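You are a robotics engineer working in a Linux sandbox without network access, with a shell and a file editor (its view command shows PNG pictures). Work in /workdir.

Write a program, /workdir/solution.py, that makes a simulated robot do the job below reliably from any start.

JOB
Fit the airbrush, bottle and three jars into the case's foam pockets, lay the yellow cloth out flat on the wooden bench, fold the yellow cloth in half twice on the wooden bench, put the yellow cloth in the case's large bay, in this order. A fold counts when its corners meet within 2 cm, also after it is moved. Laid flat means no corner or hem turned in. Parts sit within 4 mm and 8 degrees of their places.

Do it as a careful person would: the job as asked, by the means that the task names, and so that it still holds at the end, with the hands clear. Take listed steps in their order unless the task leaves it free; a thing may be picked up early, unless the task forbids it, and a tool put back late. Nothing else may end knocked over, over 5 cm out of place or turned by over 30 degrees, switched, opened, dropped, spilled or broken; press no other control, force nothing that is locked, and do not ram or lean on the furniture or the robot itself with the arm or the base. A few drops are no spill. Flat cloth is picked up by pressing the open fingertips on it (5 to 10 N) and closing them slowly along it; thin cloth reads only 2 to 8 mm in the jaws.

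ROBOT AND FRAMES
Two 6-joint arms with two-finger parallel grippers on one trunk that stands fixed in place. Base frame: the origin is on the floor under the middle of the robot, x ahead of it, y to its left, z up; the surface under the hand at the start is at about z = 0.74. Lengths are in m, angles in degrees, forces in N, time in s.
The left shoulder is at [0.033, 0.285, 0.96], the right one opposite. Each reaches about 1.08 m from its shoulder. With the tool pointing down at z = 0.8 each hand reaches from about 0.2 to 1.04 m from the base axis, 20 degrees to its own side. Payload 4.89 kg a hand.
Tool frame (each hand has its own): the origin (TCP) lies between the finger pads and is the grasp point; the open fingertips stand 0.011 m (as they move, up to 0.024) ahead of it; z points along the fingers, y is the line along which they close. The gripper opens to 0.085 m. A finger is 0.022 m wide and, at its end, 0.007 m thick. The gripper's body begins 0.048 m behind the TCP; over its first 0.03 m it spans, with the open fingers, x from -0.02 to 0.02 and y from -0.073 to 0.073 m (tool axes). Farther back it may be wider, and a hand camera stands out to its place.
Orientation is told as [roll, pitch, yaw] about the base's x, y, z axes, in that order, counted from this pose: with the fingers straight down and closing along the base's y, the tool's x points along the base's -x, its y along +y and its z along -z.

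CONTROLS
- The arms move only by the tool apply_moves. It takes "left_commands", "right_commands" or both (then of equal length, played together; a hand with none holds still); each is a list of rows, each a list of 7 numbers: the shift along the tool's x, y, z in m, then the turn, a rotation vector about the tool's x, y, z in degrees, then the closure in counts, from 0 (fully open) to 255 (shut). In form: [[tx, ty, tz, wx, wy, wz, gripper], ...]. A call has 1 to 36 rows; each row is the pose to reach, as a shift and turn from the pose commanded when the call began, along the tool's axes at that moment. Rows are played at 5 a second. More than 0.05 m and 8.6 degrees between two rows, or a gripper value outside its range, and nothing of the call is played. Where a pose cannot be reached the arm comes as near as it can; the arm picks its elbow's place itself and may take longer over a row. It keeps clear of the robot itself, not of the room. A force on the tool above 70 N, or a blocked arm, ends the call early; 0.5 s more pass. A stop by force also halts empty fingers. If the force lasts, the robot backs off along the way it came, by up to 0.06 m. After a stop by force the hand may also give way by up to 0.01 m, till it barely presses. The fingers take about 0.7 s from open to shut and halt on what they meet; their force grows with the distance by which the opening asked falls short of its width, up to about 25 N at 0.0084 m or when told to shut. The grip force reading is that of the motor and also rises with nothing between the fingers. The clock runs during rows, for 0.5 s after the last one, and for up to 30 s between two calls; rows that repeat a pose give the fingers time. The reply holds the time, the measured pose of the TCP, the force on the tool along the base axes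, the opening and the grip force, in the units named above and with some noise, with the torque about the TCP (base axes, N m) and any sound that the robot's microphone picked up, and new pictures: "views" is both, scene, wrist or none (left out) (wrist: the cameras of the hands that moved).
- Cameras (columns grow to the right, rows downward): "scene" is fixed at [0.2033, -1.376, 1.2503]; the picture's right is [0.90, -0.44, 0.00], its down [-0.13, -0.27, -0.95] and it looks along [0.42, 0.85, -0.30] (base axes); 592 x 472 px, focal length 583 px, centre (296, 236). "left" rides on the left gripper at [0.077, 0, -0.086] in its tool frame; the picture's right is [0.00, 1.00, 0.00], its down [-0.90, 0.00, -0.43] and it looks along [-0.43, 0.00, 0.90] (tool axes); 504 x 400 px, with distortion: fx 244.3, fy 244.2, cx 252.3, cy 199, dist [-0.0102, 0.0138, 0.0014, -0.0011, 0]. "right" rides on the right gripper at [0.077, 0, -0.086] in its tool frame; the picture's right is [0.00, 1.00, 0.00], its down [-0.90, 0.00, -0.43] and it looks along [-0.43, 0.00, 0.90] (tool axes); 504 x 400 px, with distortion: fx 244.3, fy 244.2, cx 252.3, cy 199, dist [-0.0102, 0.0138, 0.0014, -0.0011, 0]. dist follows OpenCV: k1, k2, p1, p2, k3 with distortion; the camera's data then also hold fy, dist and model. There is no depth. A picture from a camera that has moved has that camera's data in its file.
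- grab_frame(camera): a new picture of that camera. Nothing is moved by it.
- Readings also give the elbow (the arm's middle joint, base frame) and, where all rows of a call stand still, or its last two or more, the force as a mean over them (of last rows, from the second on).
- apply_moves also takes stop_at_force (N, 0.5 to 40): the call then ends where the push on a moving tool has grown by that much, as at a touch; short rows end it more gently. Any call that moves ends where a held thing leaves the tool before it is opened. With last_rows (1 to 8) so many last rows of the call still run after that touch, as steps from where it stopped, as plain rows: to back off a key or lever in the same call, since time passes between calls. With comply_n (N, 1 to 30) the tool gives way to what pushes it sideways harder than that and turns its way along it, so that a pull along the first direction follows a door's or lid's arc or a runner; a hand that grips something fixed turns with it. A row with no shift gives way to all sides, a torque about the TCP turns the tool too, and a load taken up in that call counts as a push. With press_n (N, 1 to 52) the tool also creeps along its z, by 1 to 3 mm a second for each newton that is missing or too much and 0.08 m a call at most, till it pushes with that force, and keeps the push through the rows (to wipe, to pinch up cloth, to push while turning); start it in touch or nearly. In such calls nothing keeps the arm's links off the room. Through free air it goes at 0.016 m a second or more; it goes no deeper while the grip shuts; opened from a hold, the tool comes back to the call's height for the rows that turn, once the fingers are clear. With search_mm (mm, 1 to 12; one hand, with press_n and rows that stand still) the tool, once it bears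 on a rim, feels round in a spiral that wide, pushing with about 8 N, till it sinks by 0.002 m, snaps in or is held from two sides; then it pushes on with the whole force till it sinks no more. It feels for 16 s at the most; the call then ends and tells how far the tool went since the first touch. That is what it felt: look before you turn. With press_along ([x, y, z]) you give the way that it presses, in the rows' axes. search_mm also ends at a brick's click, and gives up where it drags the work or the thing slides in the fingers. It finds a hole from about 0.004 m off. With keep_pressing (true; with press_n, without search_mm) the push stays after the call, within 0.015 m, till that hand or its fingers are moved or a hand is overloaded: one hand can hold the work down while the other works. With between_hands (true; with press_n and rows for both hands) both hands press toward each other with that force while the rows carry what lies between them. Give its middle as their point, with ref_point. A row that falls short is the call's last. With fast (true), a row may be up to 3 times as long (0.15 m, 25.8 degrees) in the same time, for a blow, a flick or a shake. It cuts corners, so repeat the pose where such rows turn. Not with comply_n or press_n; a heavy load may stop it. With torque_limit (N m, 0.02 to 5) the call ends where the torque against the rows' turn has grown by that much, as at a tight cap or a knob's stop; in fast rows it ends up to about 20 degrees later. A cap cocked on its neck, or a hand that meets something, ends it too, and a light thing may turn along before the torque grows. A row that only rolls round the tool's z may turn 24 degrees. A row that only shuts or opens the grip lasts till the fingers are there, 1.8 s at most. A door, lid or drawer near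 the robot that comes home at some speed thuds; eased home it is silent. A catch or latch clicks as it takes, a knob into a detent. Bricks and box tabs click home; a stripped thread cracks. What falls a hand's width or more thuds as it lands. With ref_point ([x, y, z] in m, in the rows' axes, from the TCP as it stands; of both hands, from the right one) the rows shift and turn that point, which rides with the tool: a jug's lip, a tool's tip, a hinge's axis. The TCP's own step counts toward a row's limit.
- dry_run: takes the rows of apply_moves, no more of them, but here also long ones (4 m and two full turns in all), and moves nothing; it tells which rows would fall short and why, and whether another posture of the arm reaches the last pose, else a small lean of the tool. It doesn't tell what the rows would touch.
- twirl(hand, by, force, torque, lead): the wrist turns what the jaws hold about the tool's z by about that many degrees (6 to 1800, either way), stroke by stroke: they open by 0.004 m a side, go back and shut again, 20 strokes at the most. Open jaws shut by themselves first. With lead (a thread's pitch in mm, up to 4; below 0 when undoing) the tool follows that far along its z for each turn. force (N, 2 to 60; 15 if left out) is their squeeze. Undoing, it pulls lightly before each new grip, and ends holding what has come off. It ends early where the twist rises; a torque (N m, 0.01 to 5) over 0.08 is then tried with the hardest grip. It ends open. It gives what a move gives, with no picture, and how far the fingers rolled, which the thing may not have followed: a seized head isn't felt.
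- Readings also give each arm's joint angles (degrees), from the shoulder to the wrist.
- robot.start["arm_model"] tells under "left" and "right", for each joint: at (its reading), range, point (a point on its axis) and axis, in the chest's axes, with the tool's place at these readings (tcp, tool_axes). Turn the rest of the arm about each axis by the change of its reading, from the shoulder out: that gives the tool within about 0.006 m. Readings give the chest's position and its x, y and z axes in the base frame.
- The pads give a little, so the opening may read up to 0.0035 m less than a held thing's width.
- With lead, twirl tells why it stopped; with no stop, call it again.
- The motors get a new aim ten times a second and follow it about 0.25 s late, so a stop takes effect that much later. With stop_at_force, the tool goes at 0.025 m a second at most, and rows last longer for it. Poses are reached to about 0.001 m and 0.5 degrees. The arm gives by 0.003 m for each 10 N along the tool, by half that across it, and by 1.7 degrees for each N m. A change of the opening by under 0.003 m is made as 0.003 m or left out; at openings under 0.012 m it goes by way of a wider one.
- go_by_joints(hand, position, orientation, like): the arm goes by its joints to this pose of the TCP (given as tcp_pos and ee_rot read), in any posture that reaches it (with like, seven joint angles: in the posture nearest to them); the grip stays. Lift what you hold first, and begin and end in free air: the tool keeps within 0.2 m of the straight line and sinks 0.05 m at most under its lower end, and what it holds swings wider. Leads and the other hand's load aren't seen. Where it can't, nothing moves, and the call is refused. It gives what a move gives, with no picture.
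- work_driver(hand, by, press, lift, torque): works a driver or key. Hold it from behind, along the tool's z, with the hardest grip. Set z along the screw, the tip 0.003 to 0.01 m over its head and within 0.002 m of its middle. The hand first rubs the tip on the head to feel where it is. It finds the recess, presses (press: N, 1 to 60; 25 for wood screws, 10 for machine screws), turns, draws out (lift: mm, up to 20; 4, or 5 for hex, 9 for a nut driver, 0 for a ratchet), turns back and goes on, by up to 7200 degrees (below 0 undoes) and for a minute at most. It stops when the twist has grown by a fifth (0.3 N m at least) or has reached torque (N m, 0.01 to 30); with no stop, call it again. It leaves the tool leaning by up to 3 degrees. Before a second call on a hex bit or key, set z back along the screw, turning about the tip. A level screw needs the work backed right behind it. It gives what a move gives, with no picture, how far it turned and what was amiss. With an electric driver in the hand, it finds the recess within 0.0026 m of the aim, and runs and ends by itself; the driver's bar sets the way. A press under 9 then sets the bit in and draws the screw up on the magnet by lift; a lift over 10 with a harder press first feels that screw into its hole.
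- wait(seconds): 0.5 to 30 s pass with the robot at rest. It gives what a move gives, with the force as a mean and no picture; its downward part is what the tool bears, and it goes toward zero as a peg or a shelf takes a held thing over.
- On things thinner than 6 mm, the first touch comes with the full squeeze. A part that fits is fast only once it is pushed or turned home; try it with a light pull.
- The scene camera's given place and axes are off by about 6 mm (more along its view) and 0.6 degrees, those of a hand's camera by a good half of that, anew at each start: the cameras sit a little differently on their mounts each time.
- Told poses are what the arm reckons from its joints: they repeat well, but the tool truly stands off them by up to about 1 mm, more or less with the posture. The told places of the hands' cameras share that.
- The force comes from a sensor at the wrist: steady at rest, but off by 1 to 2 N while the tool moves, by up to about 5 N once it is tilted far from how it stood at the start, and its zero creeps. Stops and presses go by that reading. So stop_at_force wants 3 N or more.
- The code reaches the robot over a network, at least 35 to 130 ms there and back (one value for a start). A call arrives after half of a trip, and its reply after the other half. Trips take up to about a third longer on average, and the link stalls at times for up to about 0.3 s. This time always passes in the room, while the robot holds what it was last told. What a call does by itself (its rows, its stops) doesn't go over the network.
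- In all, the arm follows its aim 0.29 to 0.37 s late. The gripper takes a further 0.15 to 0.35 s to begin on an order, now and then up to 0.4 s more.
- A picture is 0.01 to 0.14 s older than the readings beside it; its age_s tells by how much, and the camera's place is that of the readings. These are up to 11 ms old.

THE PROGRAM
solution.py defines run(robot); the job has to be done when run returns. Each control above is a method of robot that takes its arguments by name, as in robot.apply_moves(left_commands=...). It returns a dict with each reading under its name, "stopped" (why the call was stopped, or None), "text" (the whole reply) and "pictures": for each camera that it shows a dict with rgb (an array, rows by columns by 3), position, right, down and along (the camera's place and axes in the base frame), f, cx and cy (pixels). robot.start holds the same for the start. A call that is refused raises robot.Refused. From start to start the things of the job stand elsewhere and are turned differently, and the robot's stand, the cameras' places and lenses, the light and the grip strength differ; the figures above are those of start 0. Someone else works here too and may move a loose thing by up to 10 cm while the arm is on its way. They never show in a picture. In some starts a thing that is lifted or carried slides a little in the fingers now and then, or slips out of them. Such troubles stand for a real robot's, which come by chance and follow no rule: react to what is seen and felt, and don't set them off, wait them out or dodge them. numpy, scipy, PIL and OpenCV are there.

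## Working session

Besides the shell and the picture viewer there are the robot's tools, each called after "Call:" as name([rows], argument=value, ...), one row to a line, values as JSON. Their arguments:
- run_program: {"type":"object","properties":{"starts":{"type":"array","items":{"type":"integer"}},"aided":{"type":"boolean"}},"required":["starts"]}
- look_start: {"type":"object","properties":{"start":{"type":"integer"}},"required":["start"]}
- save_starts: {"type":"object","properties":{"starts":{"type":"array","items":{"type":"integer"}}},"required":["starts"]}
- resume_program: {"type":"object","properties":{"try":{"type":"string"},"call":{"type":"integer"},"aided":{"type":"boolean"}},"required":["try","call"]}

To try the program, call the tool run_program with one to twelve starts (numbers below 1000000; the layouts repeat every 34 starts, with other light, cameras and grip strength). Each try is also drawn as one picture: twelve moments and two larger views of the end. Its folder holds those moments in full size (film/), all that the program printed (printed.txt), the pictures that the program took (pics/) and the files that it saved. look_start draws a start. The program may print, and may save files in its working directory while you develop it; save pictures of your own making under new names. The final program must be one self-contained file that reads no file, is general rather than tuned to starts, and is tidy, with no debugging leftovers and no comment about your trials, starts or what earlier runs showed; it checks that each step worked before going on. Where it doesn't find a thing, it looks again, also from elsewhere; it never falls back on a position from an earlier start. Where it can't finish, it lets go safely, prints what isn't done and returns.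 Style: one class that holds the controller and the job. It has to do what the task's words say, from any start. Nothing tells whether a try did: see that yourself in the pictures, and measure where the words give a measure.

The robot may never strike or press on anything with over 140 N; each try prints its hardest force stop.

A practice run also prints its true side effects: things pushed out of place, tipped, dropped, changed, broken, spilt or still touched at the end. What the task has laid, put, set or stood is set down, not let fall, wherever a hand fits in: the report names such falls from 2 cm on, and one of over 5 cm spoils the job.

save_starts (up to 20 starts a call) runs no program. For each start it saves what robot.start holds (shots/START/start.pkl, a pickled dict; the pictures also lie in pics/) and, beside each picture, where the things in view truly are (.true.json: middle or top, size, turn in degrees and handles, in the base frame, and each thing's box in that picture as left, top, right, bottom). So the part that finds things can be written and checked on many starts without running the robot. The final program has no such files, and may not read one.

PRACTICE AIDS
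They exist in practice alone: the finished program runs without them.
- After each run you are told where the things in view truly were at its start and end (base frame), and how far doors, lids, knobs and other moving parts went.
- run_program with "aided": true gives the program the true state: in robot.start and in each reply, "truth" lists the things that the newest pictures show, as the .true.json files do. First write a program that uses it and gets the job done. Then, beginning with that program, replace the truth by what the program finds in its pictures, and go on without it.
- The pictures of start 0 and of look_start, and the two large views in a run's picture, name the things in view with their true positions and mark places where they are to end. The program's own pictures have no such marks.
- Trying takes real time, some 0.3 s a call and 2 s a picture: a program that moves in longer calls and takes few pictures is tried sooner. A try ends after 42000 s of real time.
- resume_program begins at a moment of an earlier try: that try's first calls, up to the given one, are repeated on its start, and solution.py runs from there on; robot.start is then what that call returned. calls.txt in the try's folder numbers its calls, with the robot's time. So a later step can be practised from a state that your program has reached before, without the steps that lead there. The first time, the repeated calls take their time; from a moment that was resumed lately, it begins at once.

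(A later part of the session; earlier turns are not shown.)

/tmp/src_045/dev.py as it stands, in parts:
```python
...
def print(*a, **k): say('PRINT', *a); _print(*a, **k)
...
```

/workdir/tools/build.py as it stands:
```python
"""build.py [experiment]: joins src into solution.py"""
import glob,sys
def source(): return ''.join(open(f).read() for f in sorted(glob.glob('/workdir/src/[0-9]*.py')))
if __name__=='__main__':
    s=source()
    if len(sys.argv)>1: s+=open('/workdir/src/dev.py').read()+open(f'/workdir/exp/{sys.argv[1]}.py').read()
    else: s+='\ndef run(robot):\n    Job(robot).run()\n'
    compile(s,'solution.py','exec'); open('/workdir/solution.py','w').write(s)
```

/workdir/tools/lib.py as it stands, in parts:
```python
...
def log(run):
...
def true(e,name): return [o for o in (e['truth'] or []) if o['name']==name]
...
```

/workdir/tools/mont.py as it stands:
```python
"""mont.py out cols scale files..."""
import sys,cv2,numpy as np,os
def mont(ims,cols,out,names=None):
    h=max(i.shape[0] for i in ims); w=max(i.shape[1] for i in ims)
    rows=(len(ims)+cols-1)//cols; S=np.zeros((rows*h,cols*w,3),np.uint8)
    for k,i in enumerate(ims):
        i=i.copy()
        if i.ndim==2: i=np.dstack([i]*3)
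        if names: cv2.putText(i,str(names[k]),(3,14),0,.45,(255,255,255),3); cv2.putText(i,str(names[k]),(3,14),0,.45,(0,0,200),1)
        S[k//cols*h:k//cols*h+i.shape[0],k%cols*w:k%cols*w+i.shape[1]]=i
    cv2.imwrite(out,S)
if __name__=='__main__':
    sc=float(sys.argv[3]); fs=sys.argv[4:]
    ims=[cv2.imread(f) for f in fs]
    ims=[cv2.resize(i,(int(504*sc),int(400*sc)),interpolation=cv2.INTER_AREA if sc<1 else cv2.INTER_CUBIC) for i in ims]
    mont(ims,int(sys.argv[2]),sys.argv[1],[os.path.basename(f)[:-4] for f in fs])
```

```bash
cd /workdir; cat tools/brief.py; timeout 100 python3 tools/brief.py 045 89 | cut -c1-3000; grep -h "force" runs/045_start69/dev.txt runs/045_start76/dev.txt | cut -c1-330 | grep -v "has grown\|lower" | head
```

```text
"""One line a cloth step."""
import sys,re,glob
run=sys.argv[1]
for d in [f'runs/{run}_start{s}' for s in sys.argv[2:]] or sorted(glob.glob(f'runs/{run}_start*')):
    out=[]
    for l in open(d+'/dev.txt'):
        w=l.split()
        if l.startswith('DRAG'): out.append(w[1][:4]+re.search(r'out (\S+)',l)[1]+('L' if 'lean 22' in l else '')+('1' if 0 else ''))
        elif l.startswith('TUG'): out.append('T'+(w[3]+'/'+w[-1] if w[1]=='True' else 'x'))
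        elif l.startswith('DRAW'): out.append('D'+(w[3]+'/'+w[7] if w[1]=='True' else 'x'))
        elif l.startswith('PINCH') and w[2]=='False': out.append('MISS'+w[1])
        elif l.startswith('PINCH scoop'): out.append('scoop')
        elif l.startswith('SHAPE'): out.append(f'#{w[1]}:{w[3]}')
        elif l.startswith('NEAT') and 'True' in l: out.append(f'<{w[1]}{w[4][0]}{w[6][0]}>')
        elif l.startswith('PRINT') and out: out.append('!'+' '.join(w[3:7]))
    print(d[-7:],' '.join(out))
start89 #122:0.22 open['left', #140:0.54 spre-180L #144:0.80 D92/-133.0 #145:0.82 D3/0.0 #146:0.83 T-3/39 #147:0.89 D180/-133.0 #148:0.86 spre170L #152:0.84 D169/0.0 #153:0.86 D80/133.0 #154:0.91 Dx T-13/86 #155:0.95 D76/-133.0 #156:0.93 Tx spre-20 #160:0.93 D164/133.0 #161:0.94 D74/-133.0 #162:0.94 T163/95 #163:0.94 T-19/70 #164:0.99 Dx spre170L #168:0.91 D169/0.0 #169:0.96 D78/0.0 #170:0.95 Tx Tx spre170L #174:0.90 D171/0.0 #175:0.93 D170/133.0 #176:0.94 Tx T166/67 #177:0.94 Tx spre-20 #181:0.84 D154/133.0 #182:0.89 D64/-133.0 #183:0.89 Tx spre-20 #187:0.89 Dx Tx spre-20 #192:0.89 D170/0.0 #193:0.93 D80/0.0 #194:0.94 Tx Tx spre-20 #199:0.93 Dx Tx Tx spre-20 #204:0.84 D168/133.0 #205:0.94 D77/-133.0 #206:0.96 Dx Tx Tx spre-20 #210:0.90 Dx Tx Tx spre-20 #214:0.89 Dx Tx spre-20 !cloth isn't folded in
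   [448 777/1664] l [0.4539, 0.2825, 0.7658] [0.3, 0.3, 0.3] w=0.0024 F=[0.2, 0.1, 0.1] T=[-0.01, -0.01, 0.0] | r [0.4355, 0.0692, 0.7676] [0.2, -0.4, 89.8] w=0.0019 F=[0.0, 0.9, 0.6] T=[-0.14, -0.01, 0.02] press smooth_out lee 0.059 stopped in row 5 (left hand): the force on the tool passed its limit a
   [419 714/1795] l [0.3776, 0.2577, 0.7668] [-0.4, -0.3, 0.2] w=0.0023 F=[1.3, -1.1, 2.2] T=[0.14, 0.07, 0.0] | r [0.3664, 0.0432, 0.7694] [-0.8, -0.6, 90.0] w=0.0016 F=[0.0, 1.3, 0.2] T=[-0.16, -0.01, 0.01] press smooth_out lee 0.054 stopped in row 5 (left hand): the force on the tool passed its limit a
```

```bash
cd /workdir; grep -B4 -A3 "passed its limit" runs/045_start69/dev.txt | cut -c1-520; sed -n 445,450p runs/045_start69/calls.txt | cut -c1-300
```

```text
SMOOTH outer_only False
   [444 772/1644] l [0.5084, 0.2821, 0.7689] [0.3, 0.2, 0.4] w=0.0024 F=[-0.3, -0.1, 0.2] | r [0.4898, 0.0693, 0.7712] [0.4, -0.3, 89.9] w=0.0019 F=[-1.9, 0.0, 5.1] move land lee 0.060 
  look 92 left landed call 446
   [447 775/1657] l [0.4532, 0.2827, 0.7692] [0.3, 0.2, 0.4] w=0.0024 F=[0.4, -0.3, -0.3] | r [0.4354, 0.0689, 0.7709] [0.2, -0.2, 89.8] w=0.0019 F=[1.5, -0.1, 3.7] move shift lee 0.059 
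   [448 777/1664] l [0.4539, 0.2825, 0.7658] [0.3, 0.3, 0.3] w=0.0024 F=[0.2, 0.1, 0.1] T=[-0.01, -0.01, 0.0] | r [0.4355, 0.0692, 0.7676] [0.2, -0.4, 89.8] w=0.0019 F=[0.0, 0.9, 0.6] T=[-0.14, -0.01, 0.02] press smooth_out lee 0.059 stopped in row 5 (left hand): the force on the tool passed its limit a
   [449 780/1677] l [0.4246, 0.283, 0.7581] [0.4, 0.0, 0.4] w=0.0643 F=[3.4, 0.8, 14.0] T=[0.04, 0.08, -0.03] | r [0.4076, 0.0701, 0.7586] [-0.9, -0.8, 89.7] w=0.064 F=[4.4, -0.7, 14.4] T=[0.15, -0.49, -0.04] rub smooth_out lee 0.048 
   [450 782/1680] l [0.4226, 0.283, 0.8175] [0.4, 0.0, 0.4] w=0.0607 F=[0.4, 0.1, -1.1] | r [0.4063, 0.0696, 0.8169] [0.3, -0.4, 89.8] w=0.0619 F=[-0.2, 0.2, -1.1] move rise lee 0.058 stopped in row 4 (left hand): the held thing left the tool; the comman
   [451 783/1681] l [0.422, 0.2829, 0.8903] [0.4, 0.1, 0.4] w=0.0607 F=[0.2, -0.1, -0.9] | r [0.4061, 0.0692, 0.8906] [0.3, -0.3, 89.8] w=0.0619 F=[0.0, -0.3, -0.3] move rise lee 0.097 
445 773.4 s wait
446 773.4 s grab_frame
447 775.3 s apply_moves
448 776.8 s apply_moves
449 780.5 s apply_moves
450 781.7 s apply_moves
```

```bash
cd /workdir; rm -f v/a.png; CLEAN=1 H=260 S=250 N=6 timeout 200 python3 tools/t_zoom.py 045:89:140,144,147,148,152,154,156,160,162,163,164,168,170,176,181,187,199,214; grep -E "^(PUSH|CASE|DRAG|FREE)" runs/045_start89/dev.txt | tail -62 | cut -c1-120 | grep -v FREE
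```

```text
CASE True [ 0.4808 -0.0626  0.74  ] 10.421820652699846 [0.8 0.4] 0.4
CASE True [ 0.4811 -0.0629  0.74  ] 10.36383907055791 [1.1 0.1] 0.4
CASE True [ 0.481  -0.0642  0.74  ] 10.444157021186713 [ 1.  -1.2] 0.4
CASE True [ 0.4809 -0.0641  0.74  ] 10.491673925159118 [ 0.9 -1.1] 0.5
CASE True [ 0.4901 -0.0632  0.74  ] 10.330186920642404 [ 0.1 -0.2] 0.3
CASE True [ 0.4898 -0.0628  0.74  ] 10.405591395436101 [-0.2  0.2] 0.4
CASE True [ 0.4898 -0.063   0.74  ] 10.452222174002502 [-0.2  0. ] 0.5
PUSH board [ 3.9 37.4  0. ]
CASE True [ 0.4902 -0.0647  0.74  ] 10.454118361671245 [ 0.2 -1.7] 0.5
PUSH case [  5.2 -28.1   0. ]
CASE True [ 0.4954 -0.0946  0.74  ] 10.414459635370696 [ 0.4 -1.6] 0.4
DRAG open_out ['left', 'right'] end [0.825 0.175] out -10 swing -10 lean 0 gap 0.043
DRAG spread ['left', 'right'] end [0.425 0.25 ] out -180 swing -39 lean 22 gap -0.006
DRAG spread ['left', 'right'] end [0.5125 0.2625] out 170 swing -11 lean 22 gap -0.004
DRAG spread ['left', 'right'] end [0.8125 0.1875] out -20 swing -4 lean 0 gap 0.009
DRAG spread ['left', 'right'] end [0.5125 0.2625] out 170 swing -75 lean 22 gap -0.004
DRAG spread ['left', 'right'] end [0.5125 0.2625] out 170 swing -89 lean 22 gap -0.004
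DRAG spread ['left', 'right'] end [0.8125 0.1875] out -20 swing -15 lean 0 gap 0.009
DRAG spread ['left', 'right'] end [0.8125 0.1875] out -20 swing 1 lean 0 gap 0.009
DRAG spread ['left', 'right'] end [0.8125 0.1875] out -20 swing -6 lean 0 gap 0.009
DRAG spread ['left', 'right'] end [0.8125 0.1875] out -20 swing -5 lean 0 gap 0.009
DRAG spread ['left', 'right'] end [0.8125 0.1875] out -20 swing -3 lean 0 gap 0.009
DRAG spread ['left', 'right'] end [0.8125 0.1875] out -20 swing -4 lean 0 gap 0.009
DRAG spread ['left', 'right'] end [0.8125 0.1875] out -20 swing -2 lean 0 gap 0.009
DRAG spread ['left', 'right'] end [0.8125 0.1875] out -20 swing -0 lean 0 gap 0.009
```

View /workdir/v/a.png

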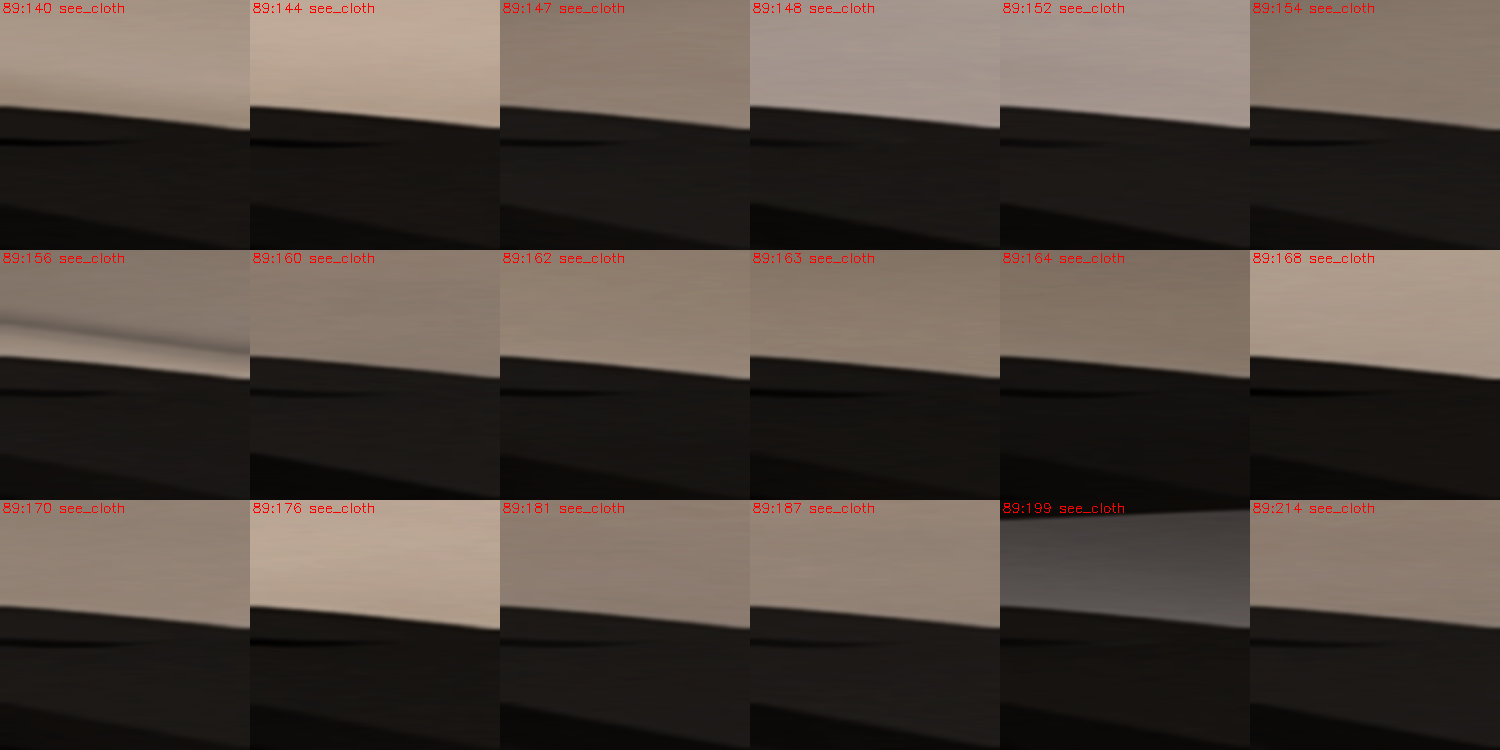

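```bash
cd /workdir; cat tools/t_flat.py | head -30; cat tools/t_zoom.py | head -20; sed -n '/^\[\?/p' runs/045_start69/printed.txt | head -5; grep -h "passed its limit" runs/045_start69/dev.txt | wc -l
```

```text
"""t_flat.py RUN[:START] i,j,.. : top views of the cloth"""
exec(open('/workdir/tools/lib.py').read())
ims=[]
for arg in sys.argv[1:]:
  run,ks=arg.rsplit(':',1); run=run.replace(':','_start') if ':' in run else run+'_start41'; L=log(run)
  for k in map(int,ks.split(',')):
    e=L[k]; c=true(e,'yellow cloth')[0]; im=np.ascontiguousarray(gamma(rect(as_view(e['pic']),c['centre'],0,.23,.23,float(os.environ.get('RES',.001)),.742),1.2))
    cv2.putText(im,f'{run[-2:]}:{k}',(2,14),0,.5,(0,0,255),1); ims.append(im)
N=int(os.environ.get('N',4)); ims+=[np.zeros_like(ims[0])]*(-len(ims)%N)
cv2.imwrite('/workdir/v/a.png',np.vstack([np.hstack(ims[k:k+N]) for k in range(0,len(ims),N)]))
"""t_zoom.py RUN:START:i,j,.. : crops round the cloth's true corners (env H half size px, N, S)"""
exec(open('/workdir/tools/lib.py').read())
H=int(os.environ.get('H',70)); N=int(os.environ.get('N',6)); S=int(os.environ.get('S',260)); ims=[]
for arg in sys.argv[1:]:
    run,st,ks=arg.split(':'); L=log(f'{run}_start{st}')
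    for k in map(int,ks.split(',')):
        e=L[k]; v=as_view(e['pic']); c=true(e,'yellow cloth'); C=np.array(c[0]['own_corners']) if c else None
        at=(C.mean(0) if not os.environ.get('MID') else c[0]['centre']) if c else None
        q=project(v,at) if c else np.array([252,200]); x,y=int(np.clip(q[0],H,v.rgb.shape[1]-H)),int(np.clip(q[1],H,v.rgb.shape[0]-H))
        im=np.ascontiguousarray(gamma(cv2.resize(bgr(v)[y-H:y+H,x-H:x+H],(S,S),interpolation=cv2.INTER_CUBIC),1.25))
        if c and not os.environ.get('CLEAN'):
            for n,p in enumerate((project(v,C)-[x-H,y-H]+.5)*S/2/H): cv2.circle(im,tuple(map(int,p)),2,[(0,0,255),(255,0,0),(0,160,0),(255,0,255)][n],-1)
        cv2.putText(im,f'{st}:{k} {e["tag"][:9]}',(2,12),0,.45,(0,0,255),1); ims.append(im)
ims+=[np.zeros_like(ims[0])]*(-len(ims)%N)
cv2.imwrite('/workdir/v/a.png',np.vstack([np.hstack(ims[k:k+N]) for k in range(0,len(ims),N)]))
packed 558 686
stowed 1080 2590 12.7
1
```

```bash
cd /workdir; rm -f v/a.png; RES=.0018 N=6 timeout 200 python3 tools/t_flat.py 045:89:140,144,147,148,152,154,156,160,162,163,164,168,170,176,181,187,199,214
```

```text
(no output)
```

View /workdir/v/a.png

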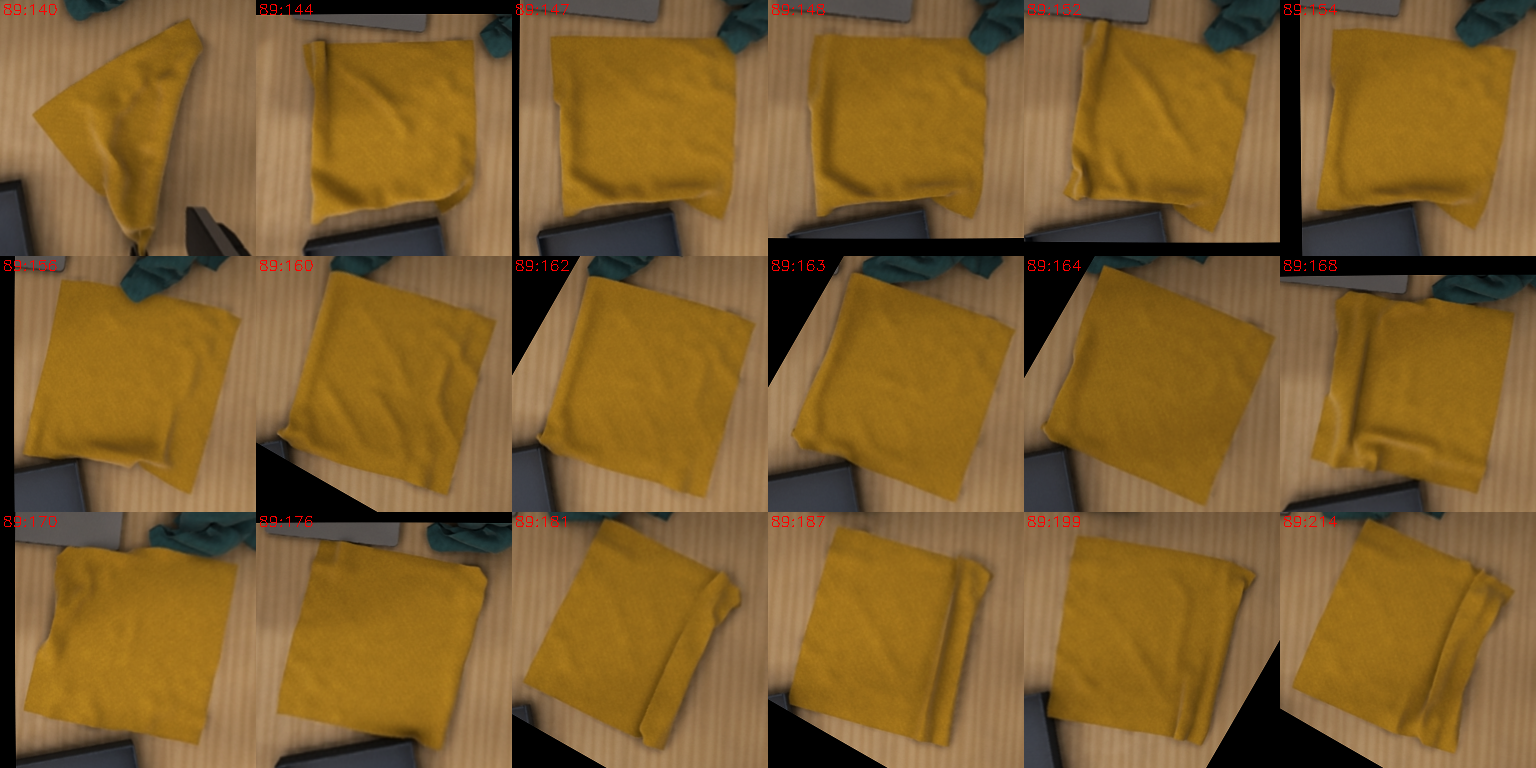

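```bash
cd /workdir; awk '/look 183 /,/look 187 /' runs/045_start89/dev.txt | sed -E 's/ T=\[[^]]*\]//g' | cut -c1-300 | tail -24; timeout 100 python3 - <<'EOF'
exec(open('/workdir/tools/lib.py').read())
L=log('045_start89'); last={}
for k,e in enumerate(L):
    for n in ('airbrush case','airbrush board','teal club t-shirt'):
        o=true(e,n)
        if o:
            v=np.r_[np.array(o[0]['centre'][:2])*1000,o[0].get('yaw',0)]
            if n not in last or np.abs(v-last[n]).max()>4: print(k,e['tag'],n,v.round()); last[n]=v
EOF
```

```text
   [876 1667/5519] l [0.9119, 0.3236, 0.7633] [-0.1, -0.2, 67.2] w=0.0508 F=[-0.5, 0.6, 8.6] | r [0.8053, 0.0526, 0.763] [-0.4, -0.1, 69.7] w=0.05 F=[-0.1, -0.9, 7.2] press touch_down lee 0.058 
   [877 1677/5607] l [0.9114, 0.3241, 0.7668] [0.0, 0.0, 67.7] w=0.006 F=[-0.8, 1.6, 7.9] | r [0.8052, 0.0529, 0.7666] [-0.5, -0.2, 69.7] w=0.0055 F=[0.6, 0.2, 8.0] rub pinch lee 0.055 
   [878 1678/5618] l [0.9109, 0.3238, 0.7868] [0.1, 0.1, 67.7] w=0.0025 F=[0.1, 0.2, -1.6] | r [0.8047, 0.0528, 0.7869] [-0.1, 0.3, 69.7] w=0.0025 F=[0.6, -0.2, 0.0] move shift lee 0.058 
  look 184 right pinched call 880
PINCH spread True [('l', [911.0, 324.0], 158), ('r', [805.0, 52.0], 160)] l c3 [ -8. -19.  46.] w=2.5 | r c2 [ 16. -11.  46.] w=2.5
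   [881 1683/5657] l [0.6631, 0.409, 1.059] [-0.2, 0.0, 68.1] w=0.0025 F=[0.4, 0.1, -1.8] | r [0.5572, 0.135, 1.0599] [-0.1, -0.3, 68.5] w=0.0025 F=[0.9, -0.2, 0.0] move through lee 0.066 
   [882 1685/5667] l [0.543, 0.4406, 1.0854] [0.0, -0.1, 70.0] w=0.0025 F=[0.3, 0.4, -1.4] | r [0.4433, 0.167, 1.0861] [0.0, -0.1, 69.9] w=0.0025 F=[0.9, -0.2, -0.1] move carry_to lee 0.132 
   [883 1688/5679] l [0.5457, 0.4468, 1.0859] [0.0, -0.1, 70.0] w=0.0025 F=[-0.2, 0.1, -1.2] stretch stretch lee 0.132 
STRETCH 0.298
DRAG spread ['left', 'right'] end [0.8125 0.1875] out -20 swing 1 lean 0 gap 0.009
   [884 1689/5684] l [0.5437, 0.4438, 1.0858] [0.0, -0.1, 70.0] w=0.0025 F=[0.3, 0.7, -1.8] | r [0.4419, 0.1639, 1.0855] [0.0, -0.1, 70.3] w=0.0025 F=[1.0, 0.2, 0.0] move carry_to lee 0.138 
   [885 1694/5715] l [0.8632, 0.3275, 0.8097] [-0.2, 0.3, 70.0] w=0.0025 F=[-0.2, 0.3, -1.4] | r [0.7608, 0.0463, 0.8095] [0.1, 0.0, 69.8] w=0.0025 F=[0.6, 0.4, 0.2] move drag lee 0.086 
  look 185 left dragged call 887
TRUE dragged open 0.78 sides [328. 228. 321. 260.] diag [396. 414.] z [ 3. 17.  1. 14.] spread 414
SMOOTH outer_only False
   [888 1698/5738] l [0.8396, 0.3362, 0.7693] [-0.2, 0.3, 70.0] w=0.0025 F=[1.1, 0.2, -1.1] | r [0.7371, 0.0553, 0.7702] [0.0, -0.2, 69.9] w=0.0027 F=[0.4, 0.2, 3.5] move land lee 0.051 
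  look 186 left landed call 890
   [891 1701/5758] l [0.8915, 0.3176, 0.7691] [-0.2, 0.3, 70.0] w=0.0025 F=[-0.4, 0.7, -1.1] | r [0.789, 0.0366, 0.7708] [0.0, -0.2, 69.9] w=0.0027 F=[-0.1, 0.4, 3.4] move shift lee 0.055 
   [892 1703/5771] l [0.8917, 0.3176, 0.7664] [-0.4, 0.0, 70.0] w=0.0025 F=[-2.0, 1.6, 12.6] | r [0.7888, 0.0366, 0.768] [-0.2, -0.3, 69.9] w=0.0027 F=[-1.1, 1.1, 13.1] press smooth_out lee 0.061 
   [893 1707/5786] l [0.9205, 0.307, 0.7596] [0.6, 0.0, 70.3] w=0.0635 F=[-3.0, 2.1, 15.0] | r [0.8168, 0.027, 0.7595] [0.6, -0.2, 70.1] w=0.064 F=[-2.8, 1.6, 13.8] rub smooth_out lee 0.048 
   [894 1708/5790] l [0.9197, 0.3075, 0.8206] [-0.1, 0.2, 70.3] w=0.0615 F=[0.5, 0.3, -2.1] | r [0.8171, 0.0262, 0.8211] [0.2, 0.0, 70.0] w=0.0615 F=[1.0, -0.1, 0.0] move rise lee 0.048 stopped in row 4 (left hand): the held thing left the tool; the comman
   [895 1710/5791] l [0.9196, 0.3075, 0.8903] [0.0, 0.2, 70.3] w=0.0615 F=[-0.1, 0.0, -1.6] | r [0.8171, 0.0264, 0.8901] [0.2, 0.0, 70.0] w=0.0615 F=[0.6, -0.3, -0.2] move rise lee 0.049 
   [896 1713/5794] l [0.7413, 0.203, 1.1498] [-0.1, 0.0, 60.0] w=0.0853 F=[0.4, 0.6, -1.6] | r [0.4, -0.56, 1.0201] [0.2, 0.1, 20.2] w=0.0615 F=[1.0, -0.1, 0.6] move hurry lee 0.058 
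  look 187 left see_cloth see_cloth call 898
0 sweep calibrate airbrush case [480. -62.  10.]
0 sweep calibrate teal club t-shirt [747. 533.   0.]
2 sweep calibrate airbrush board [444. 505. -95.]
101 bring set_down airbrush case [490. -63.  10.]
110 sweep survey airbrush board [449. 542. -96.]
116 sweep survey airbrush case [495. -93.  10.]
165 pinched teal club t-shirt [739. 530.   0.]
205 see_cloth see_cloth airbrush case [ 459. -106.   21.]
```

```bash
cd /workdir; grep "press probes" runs/055_start86/dev.txt | cut -c1-150; grep -n "def ground" -A12 src/*.py; grep -n "def finger_points" -A10 src/*.py; grep -n "def case_boxes" -A14 src/*.py; sed -n '/def room/,/def measure_arm/p' src/20_arm.py | head -60
```

```text
   [9 770/26] l [0.7416, 0.1581, 0.7687] [-0.2, -0.1, 0.9] w=0.0 F=[-0.8, 0.4, 4.4] T=[-0.04, 0.07, 0.0] press probes lee 0.063 
   [10 772/35] l [0.7417, 0.1581, 0.7687] [-0.2, -0.1, 0.9] w=0.0 F=[-1.0, 0.4, 4.4] T=[-0.03, 0.05, 0.0] press probes lee 0.061 
   [12 776/54] l [0.7736, 0.1932, 0.7636] [0.1, 0.2, 0.9] w=0.0 F=[-1.6, 1.1, 6.7] T=[-0.09, 0.04, 0.01] press probes lee 0.062 
   [13 778/56] l [0.7736, 0.1932, 0.7637] [0.1, 0.3, 0.9] w=0.0 F=[-0.1, 1.0, 3.1] T=[-0.1, 0.05, 0.01] press probes lee 0.056 
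   [15 782/80] l [0.7711, 0.1883, 0.7656] [-0.3, -0.1, 0.9] w=0.0 F=[0.2, 0.9, 5.2] T=[-0.13, 0.1, -0.01] press probes lee 0.063 
   [16 784/93] l [0.7709, 0.1884, 0.7655] [-0.3, -0.1, 0.9] w=0.0 F=[-0.1, 0.8, 4.7] T=[-0.11, 0.11, 0.0] press probes lee 0.057 
   [18 788/116] l [0.7668, 0.1846, 0.7673] [0.3, 0.0, 0.9] w=0.0 F=[0.4, 0.3, 4.4] T=[-0.06, 0.15, -0.01] press probes lee 0.062 
   [19 790/127] l [0.7669, 0.1846, 0.7674] [0.3, 0.1, 0.9] w=0.0 F=[0.1, 0.2, 3.0] T=[-0.04, 0.12, 0.0] press probes lee 0.059 
   [21 794/151] l [0.7623, 0.1813, 0.7679] [0.1, -0.4, 1.4] w=0.0 F=[0.0, 0.6, 3.8] T=[-0.07, 0.1, -0.01] press probes lee 0.063 
   [22 796/166] l [0.7623, 0.1813, 0.7679] [0.1, -0.4, 1.4] w=0.0 F=[0.1, 0.4, 4.0] T=[-0.04, 0.11, -0.02] press probes lee 0.060 
   [24 800/186] l [0.7606, 0.1924, 0.7663] [-0.1, 0.4, 0.9] w=0.0 F=[-0.7, 0.6, 4.3] T=[-0.07, 0.14, 0.01] press probes lee 0.061 
   [25 802/195] l [0.7607, 0.1923, 0.7663] [-0.1, 0.4, 0.9] w=0.0 F=[-0.9, 0.5, 4.4] T=[-0.04, 0.1, 0.01] press probes lee 0.058 
   [27 806/219] l [0.7742, 0.179, 0.7639] [0.0, -0.2, 0.9] w=0.0 F=[-1.3, 0.9, 6.0] T=[-0.08, 0.16, 0.01] press probes lee 0.062 
   [28 808/232] l [0.7742, 0.179, 0.7639] [0.0, -0.2, 0.9] w=0.0 F=[-0.6, 1.0, 4.3] T=[-0.1, 0.17, 0.01] press probes lee 0.056 
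   [30 813/243] l [0.7698, 0.2086, 0.7641] [0.0, -0.2, 0.9] w=0.0 F=[-0.3, 0.8, 5.2] T=[-0.08, 0.21, 0.02] press probes lee 0.062 
   [31 815/246] l [0.7698, 0.2086, 0.7641] [0.0, -0.2, 0.9] w=0.0 F=[0.0, 0.9, 3.3] T=[-0.12, 0.12, 0.02] press probes lee 0.056 
   [33 819/265] l [0.7416, 0.158, 0.7689] [-0.1, 0.4, 0.9] w=0.0 F=[-0.1, 0.4, 3.6] T=[-0.04, 0.04, 0.02] press probes lee 0.063 
   [34 821/277] l [0.7416, 0.158, 0.7689] [-0.1, 0.4, 0.9] w=0.0 F=[-0.5, 0.7, 3.7] T=[-0.07, 0.02, 0.02] press probes lee 0.061 
   [75 896/598] r [0.6006, -0.2446, 0.7723] [0.1, 0.0, -74.1] w=0.0 F=[-2.2, -1.0, 4.9] T=[0.08, -0.14, 0.01] press probes lee 0.011 
   [76 898/610] r [0.6006, -0.2446, 0.7725] [0.0, 0.0, -74.1] w=0.0 F=[-1.7, -0.4, 2.8] T=[0.03, -0.12, 0.02] press probes lee 0.009 
   [78 903/626] r [0.5576, -0.2211, 0.7691] [0.1, -0.1, -73.6] w=0.0 F=[-1.4, 0.1, 4.3] T=[-0.05, -0.09, 0.01] press probes lee -0.000 
   [79 905/636] r [0.5577, -0.2211, 0.7691] [0.1, -0.1, -73.6] w=0.0 F=[-1.2, -0.3, 4.4] T=[-0.01, -0.05, 0.0] press probes lee -0.006 
   [81 909/656] r [0.5636, -0.224, 0.7712] [0.1, -0.1, -73.6] w=0.0 F=[-0.5, 0.1, 4.8] T=[-0.11, -0.06, 0.01] press probes lee -0.000 
   [82 911/667] r [0.5637, -0.224, 0.7713] [0.1, -0.1, -73.6] w=0.0 F=[-1.1, 0.3, 3.7] T=[-0.09, -0.05, 0.0] press probes lee -0.003 
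   [84 915/686] r [0.568, -0.2261, 0.7722] [-0.2, 0.3, -74.1] w=0.0 F=[-0.7, 0.5, 3.7] T=[-0.11, -0.04, 0.0] press probes lee -0.000 
   [85 917/700] r [0.5681, -0.2261, 0.772] [-0.2, 0.2, -74.2] w=0.0 F=[-1.2, 0.8, 5.2] T=[-0.17, -0.05, -0.01] press probes lee -0.002 
   [87 921/721] r [0.5731, -0.2294, 0.772] [0.1, -0.2, -73.7] w=0.0 F=[-1.4, 0.5, 4.1] T=[-0.09, -0.09, -0.01] press probes lee -0.001 
   [88 923/736] r [0.5731, -0.2294, 0.772] [0.1, -0.2, -73.7] w=0.0 F=[-1.4, 0.3, 4.7] T=[-0.07, -0.11, -0.01] press probes lee -0.003 
src/50_pack.py:49:    def ground(self, points, margin=0.0):
src/50_pack.py-50-        """The height of what things rest on at the points."""
src/50_pack.py-51-        under = [box for name, box in self.boxes.items() if name == "board"] + case_boxes(self.case)[:2]
src/50_pack.py-52-        return np.max([np.where(outside(box, points) < margin, box.top, self.top) for box in under], axis=0)
src/50_pack.py-53-
src/50_pack.py:54:    def grounded(self, part, views):
src/50_pack.py-55-        """A part as it was found, put on what it rests on where it is about there; steady if it lies true on that."""
src/50_pack.py-56-        kind, p, R = part.kind, part.p, part.R
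src/50_pack.py-57-        flat = kind is AIRBRUSH or lying(part)
src/50_pack.py-58-        feet = p + np.array([[-0.04, 0, 0], [0.02, 0, 0]]) @ R.T if kind is AIRBRUSH else middle_of(part)[None]
src/50_pack.py-59-        ground, tilt = self.ground(feet).max(), degrees_between(R[:, 2], UP)
src/50_pack.py-60-        over = middle_of(part)[2] - ground - (kind.radius if flat else kind.length / 2)
src/50_pack.py-61-        steady = min(tilt, abs(tilt - 90)) < (20 if kind is AIRBRUSH else 8) and over < 0.005
src/50_pack.py-62-        if steady:
src/50_pack.py-63-            R = turn(UP, heading(R[:, 2])) @ turn([0, 1, 0], 90) if lying(part) else turn(UP, heading(R[:, 0]))
src/50_pack.py-64-            p = middle_of(part) - over * UP - (kind is not AIRBRUSH) * kind.length / 2 * R[:, 2]
src/50_pack.py-65-        return Record(**{**vars(part), "p": p, "R": R}, views=views, steady=steady and self.ground(feet, -0.004).min() == ground)
src/50_pack.py-66-
src/06_colour.py:58:def finger_points(opening):
src/06_colour.py-59-    """Points spread over the fingers and their links, in tool axes."""
src/06_colour.py-60-    sections = [(0, 0.011, 0.007), (0.012, 0.011, 0.009), (0.025, 0.011, 0.013), (0.036, 0.011, 0.016), (0.046, 0.019, 0.03), (0.06, 0.019, 0.033)]
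src/06_colour.py-61-    return np.array([(x, side * (opening / 2 + y), finger_reach(opening) - back) for back, wide, thick in sections
src/06_colour.py-62-                     for x in (-wide, 0, wide) for y in (0, thick / 2, thick) for side in (1, -1)])
src/06_colour.py-63-
src/06_colour.py-64-
src/06_colour.py-65-def disc(radius):
src/06_colour.py-66-    return cv2.getStructuringElement(cv2.MORPH_ELLIPSE, (2 * radius + 1, 2 * radius + 1))
src/06_colour.py-67-
src/06_colour.py-68-
src/08_things.py:69:def case_boxes(frame):
src/08_things.py-70-    """The case's floor, foam and walls."""
src/08_things.py-71-    wide, long, high = CASE_SIZE
src/08_things.py-72-    split = BAY_MIDDLE[1] - BAY_SIZE[1] / 2
src/08_things.py-73-    pieces = [(0, 0, wide, long, BAY_MIDDLE[2]), (0, (split - long / 2) / 2, wide, split + long / 2, FOAM_TOP)]
src/08_things.py-74-    pieces += [(0, y, wide, 0.004, high) for y in (0.002 - long / 2, split - 0.002, long / 2 - 0.002)]
src/08_things.py-75-    pieces += [(x, 0, 0.004, long, high) for x in (0.002 - wide / 2, wide / 2 - 0.002)]
src/08_things.py-76-    p, R = frame
src/08_things.py-77-    return [box_at(p + R @ [x, y, 0], heading(R[:, 0]), size, p[2] + top) for x, y, *size, top in pieces]
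src/08_things.py-78-
src/08_things.py-79-
src/08_things.py-80-def case_outline(eye):
src/08_things.py-81-    """The edges, seen from the eye, where the case meets the bench and the foam meets the pockets' floors."""
src/08_things.py-82-    corners = np.array([(-1, -1), (1, -1), (1, 1), (-1, 1)]) * CASE_SIZE[:2] / 2
src/08_things.py-83-    circles = [[(x, y) + radius * toward(-a)[:2] / 0.994 for a in range(0, 360, 15)] for x, y, radius in ROUND_POCKETS]
    def room(self, hand, p, R, margin=4.0):
        """Clearance of the arm from the bench, what stands on it, the walls and the robot; -1 if out of reach."""
        balls = self.outline(hand, p, R, margin)
        if balls is None:
            return -1.0
        x, y, z, radius = balls[8:-3].T
        gaps = [z - self.top, np.maximum(x - 0.17, z - 0.9), self.bench.left - y, self.bench.far - x]
        gaps += [np.hypot(np.maximum(outside(box, balls[8:-3]), 0), np.maximum(z - box.top, 0)) for box in self.boxes.values()]
        upper_arm, wrist = balls[:4], balls[15:]
        return float(min(np.min(np.array(gaps) - radius), gap_between(upper_arm, wrist)))

    def apart(self, poses):
        """Clearance between the two arms; a hand that isn't named stays where it is."""
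        balls = [self.outline(hand, *poses.get(hand, self.pose(hand)), margin=-2.0) for hand in HANDS]
        return -1.0 if balls[0] is None or balls[1] is None else gap_between(*balls)

    def within_arms(self, poses):
        """The poses, shifted toward the robot or away from it by as little as it takes to give the arms room."""
        tries = (moved(poses, [shift, 0, 0]) for shift in sorted(np.arange(-0.34, 0.14, 0.02), key=abs))
        return next((tried for tried in tries if min(self.room(hand, *tried[hand]) for hand in tried) > 0.005), poses)

    def leeway(self, rows):
        """The least clearance of any kind along planned rows; -1 where a wrist would have to unwind."""
        total = len(next(iter(rows.values())))
        least, rolls = 1.0, None
        for k in sorted({*range(0, total, 1 + total // 12), total - 1}):
            poses = {hand: rows[hand][k] for hand in rows}
            least = min(least, self.apart(poses), *(self.room(hand, *poses[hand], margin=2.0) for hand in poses))
            if least <= -1:
                break
            before, rolls = rolls, np.array([self.posture(hand, *poses[hand]).joints[5] for hand in poses])
            if before is not None and np.abs(rolls - before).max() > 180:
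                return -1.0
        return least
```

```bash
cd /workdir; awk '/look 204 /,/look 205 /' runs/045_start89/dev.txt | sed -E 's/ T=\[[^]]*\]//g' | cut -c1-260 | tail -12; cat tools/dry2.py | head -70; cat tools/dryall.sh
```

```text
TRUE seen open 0.83 sides [333. 268. 313. 301.] diag [428. 432.] z [3. 3. 1. 1.] spread 432
NEAT 0 1.9 seen False true False
NEAT 0 1 seen False true False
   [1004 1954/6597] l [0.8605, 0.0267, 0.8891] [0.2, -0.2, 77.8] w=0.0 F=[0.2, 0.4, -0.6] | r [0.6065, 0.0811, 0.8893] [-0.2, 0.2, 77.6] w=0.0 F=[0.7, -0.2, 0.3] move hurry lee 0.049 
   [1005 1956/6599] l [0.8607, 0.0263, 0.789] [-0.4, -0.1, 77.8] w=0.0 F=[0.6, 0.1, -0.5] | r [0.6076, 0.0805, 0.789] [-0.3, 0.1, 77.6] w=0.0 F=[0.6, 0.1, 0.6] move come lee 0.049 
   [1006 1958/6602] l [0.8601, 0.0255, 0.7699] [0.0, 0.2, 77.8] w=0.0 F=[-0.2, 0.3, -1.0] | r [0.6066, 0.0809, 0.7699] [0.0, -0.3, 78.1] w=0.0 F=[0.7, 0.4, 0.8] move touch_down lee 0.030 
   [1007 1960/6607] l [0.8605, 0.0254, 0.7659] [-0.1, 0.2, 77.8] w=0.0 F=[-2.0, 0.9, 6.8] | r [0.6065, 0.081, 0.7658] [0.0, -0.3, 78.1] w=0.0 F=[0.0, -0.4, 5.0] press touch_down lee 0.030 
   [1008 1963/6619] l [0.8606, 0.0253, 0.766] [-0.1, 0.2, 77.8] w=0.0 F=[-0.8, 0.5, 4.6] | r [0.5244, 0.0996, 0.7641] [0.0, -0.3, 78.1] w=0.0 F=[3.1, 0.0, 3.0] rub draw_flat lee 0.026 
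DRAW True way 168 led -20 aside 133.0 by [85, 0] F [np.float64(4.6), np.float64(3.0)]
   [1009 1966/6623] l [0.8602, 0.025, 0.8862] [0.0, 0.2, 77.8] w=0.0 F=[0.2, -0.1, -1.3] | r [0.5243, 0.0994, 0.8884] [0.0, -0.3, 78.1] w=0.0 F=[0.6, 0.1, -0.1] move rise lee 0.033 
   [1010 1969/6625] l [0.7212, 0.183, 1.1511] [0.2, 0.0, 89.7] w=0.0848 F=[0.2, 0.1, -1.0] | r [0.399, -0.5596, 1.0212] [0.3, 0.2, 19.8] w=0.0 F=[0.9, 0.2, 0.2] move hurry lee 0.067 
  look 205 left see_cloth see_cloth call 1012
"""Plans the whole cloth job on a kinematic stand-in with made-up cloth shapes."""
exec(open('/workdir/tools/lib.py').read()); from fake import Fake; import time,traceback
def poly_shape(C):
    C=np.array(C)*[1,1,0]; rim=along_lines(np.stack([C,np.roll(C,-1,0)],1),.0016)[0]
    g=np.stack(np.mgrid[0:1.3:SHAPE_STEP,-.7:.7:SHAPE_STEP,0:1],-1)[:,:,0]; m=np.zeros(g.shape[:2],np.uint8)
    cv2.fillPoly(m,[np.int32((C[:,:2]+[0,.7])/SHAPE_STEP)[:,::-1]],1); m=m>0
    return Record(rim=rim,sure=np.ones(len(rim),bool),inner=g[m],middle=g[m].mean(0),area=m.sum()*SHAPE_STEP**2,shade=lambda p:0*p[...,0])
def rect_at(mid,yaw,l,w): return mid+np.array([(1,1,0),(-1,1,0),(-1,-1,0),(1,-1,0)])*[l/2,w/2,0]@turn(UP,yaw).T
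hanging_tip=lambda v,r:Record(length=.41,grip=np.array([-.07,-.01,.388]),along=toward(85),miss=0)
ROT=float(os.environ.get('ROT',0)); AGAIN=int(os.environ.get('AGAIN',0))
yellow=lambda v:np.ones(5000,bool)
class Dry(Job):
    def __init__(s,n):
        super().__init__(Fake(n)); T=things(n); get=lambda k:[o for o in T if o['name']==k][0]; b=get('wooden bench')['top']
        s.bench=Record(near=b[0]-.395,far=b[0]+.395,left=b[1]+.595,right=b[1]-.595); o=get('airbrush case')
        s.case=at_height(o['centre'],.74),turn(UP,o['yaw']); s.boxes['case']=box_at(o['centre'],o['yaw'],CASE_SIZE,.7715)
        o=get('airbrush board'); s.boxes['board']=box_at(o['centre'],o['yaw'],BOARD_SIZE,.748); s.boxes['shirt']=box_at([b[0]+.11,b[1]+.387],0,[.25,.26],.792,.1)
        s.homes={k:x.middle for k,x in s.boxes.items()}; s.packed=set(range(5)); s.cloth_at=at_height(get('yellow cloth')['centre'],.74)
        s.C=s.cloth_at+.08*RING; s.out=[]; s.n=0; s.bad=[]; s.state=0
    def survey(s): pass
    def check_case(s,*a): return True
    def draw_flat(s,sh):
        ok=super().draw_flat(sh); s.out.append(f'draw{int(ok)}')
        if ok: s.C=rect_at(s.cloth_at,heading(s.drawn[-1].way),.333,.333); s.out.append(f'free {1000*s.free(np.array(poly_shape(s.C).rim)).min():.0f}')
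        return ok
    def tug(s,side,*a):
        m=s.cloth_at; ok=super().tug(side,*a); s.out.append(f"tug{int(ok)}"+f"/{1000*norm(s.cloth_at-m):.0f}"*ok)
        if ok: s.C=rect_at(s.cloth_at,heading(s.pose('left')[0]-s.pose('right')[0]),.333,.333); s.out.append(f'free {1000*s.free(np.array(poly_shape(s.C).rim)).min():.0f}')
        return ok
    def scoop(s,*a): super().scoop(*a); return True
    def pat(s,*a): n=s.reading['clock']; super().pat(*a); s.out.append('pat' if s.reading['clock']>n else 'NOPAT')
    def fold_again(s,sh,sp):
        b=bounds(sh); r=super().fold_again(sh,sp); s.out.append('turn %s'%(r and round(heading(-r[1]))))
        if r: s.C=rect_at(b.middle-.0835*r[1],heading(r[1]),.168,.168)
        return r
    def stow(s,sh,sp):
        p=s.plan_stow(bounds(sh),sp); r=super().stow(sh,sp); s.out.append('stow '+str(p and (list(p.stands)[0][0],round(heading(p.frame[:,0])),round(wrap(heading(p.out)-heading(s.case[1][:,0]))))))
        if r: s.C=rect_at(s.cloth_at,heading(r[1]),.168,.168)
        return r
    def look(s,c): return Record(origin=np.zeros(3),axes=np.eye(3),seen=True)
    def see_cloth(s,*a,**k):
        hand,(pose,)=s.over(s.cloth_at,s.top+(a[0] if a else .41),(-.01,)); s.come({hand:pose},FULL_OPENING); return poly_shape(s.C)
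    def push(s,name,away): m=s.boxes[name].middle; super().push(name,away); s.out.append('P'+name[0])
    def drag(s,lay):
        super().drag(lay); f=sys._getframe(1).f_code.co_name; o=toward(lay.out); a=toward(lay.out+90); back=lay.end-lay.depth*o
        s.out.append(f"{f[:4]}{len(lay.hold)}:{lay.out:.0f}/{lay.swing:.0f}{'L'*(lay.lean>0)} {1000*getattr(lay,'gap',0):.0f}")
        if f=='open_out': s.C=[lay.end+.233*a,lay.end-.233*a,*([lay.end-.228*o-.043*a,lay.end-.18*o,lay.end-.228*o+.043*a] if os.environ.get('TWIN') else [lay.end-.233*o])]
        if f=='spread':
            s.n+=1; s.C=rect_at(lay.end+(-.05)*o,lay.out+ROT,.308,.333)
            if s.n==1 and AGAIN: C=s.C; s.C=[c for i in range(4) for c in ([C[i]] if i!=2 else [C[i]+.1*unit(C[i-1]-C[i]),C[i]+.1*unit(C[(i+1)%4]-C[i])])]
        if f=='fold_once': s.C=rect_at(back+.0825*o,lay.out,.167,.335)
    def play(s,poses,closures=None,**o):
        lee=s.leeway(poses)
        n='/'.join(sys._getframe(k).f_code.co_name for k in((2,3,4) if lee>-.5 else (3,4,5,6)))
        if lee<.003 and 'push' not in n: s.bad.append((n,round(lee,3)))
        return super().play(poses,closures,**o)
import signal
_p=print
def print(*a,**k):
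    if a[0]!='trying again:': _p(*a,**k)
def boom(*a): raise TimeoutError('too long')
signal.signal(signal.SIGALRM,boom)
for n in map(int,sys.argv[1:]):
    j=Dry(n); t=time.process_time(); signal.alarm(int(os.environ.get('T',30)))
    try: j.make_room(); j.put_cloth_away()
    except Exception as e: print('  !!',repr(e)[:80],[f.name for f in traceback.extract_tb(e.__traceback__)][2:8])
    print(n,round(j.reading['clock']),'cpu',round(time.process_time()-t),' | '.join(j.out)[:330],str(j.bad)[:120],flush=True)
#!/bin/bash
cd /workdir; (timeout 280 python3 tools/dry2.py 0 1 2 3 4 5 6 7 8 9 10 11 > /tmp/o1 2>&1 & timeout 280 python3 tools/dry2.py 12 13 14 15 16 17 18 19 20 21 22 23 > /tmp/o2 2>&1; wait); cat /tmp/o1 /tmp/o2 | cut -c1-230 | head -40
```

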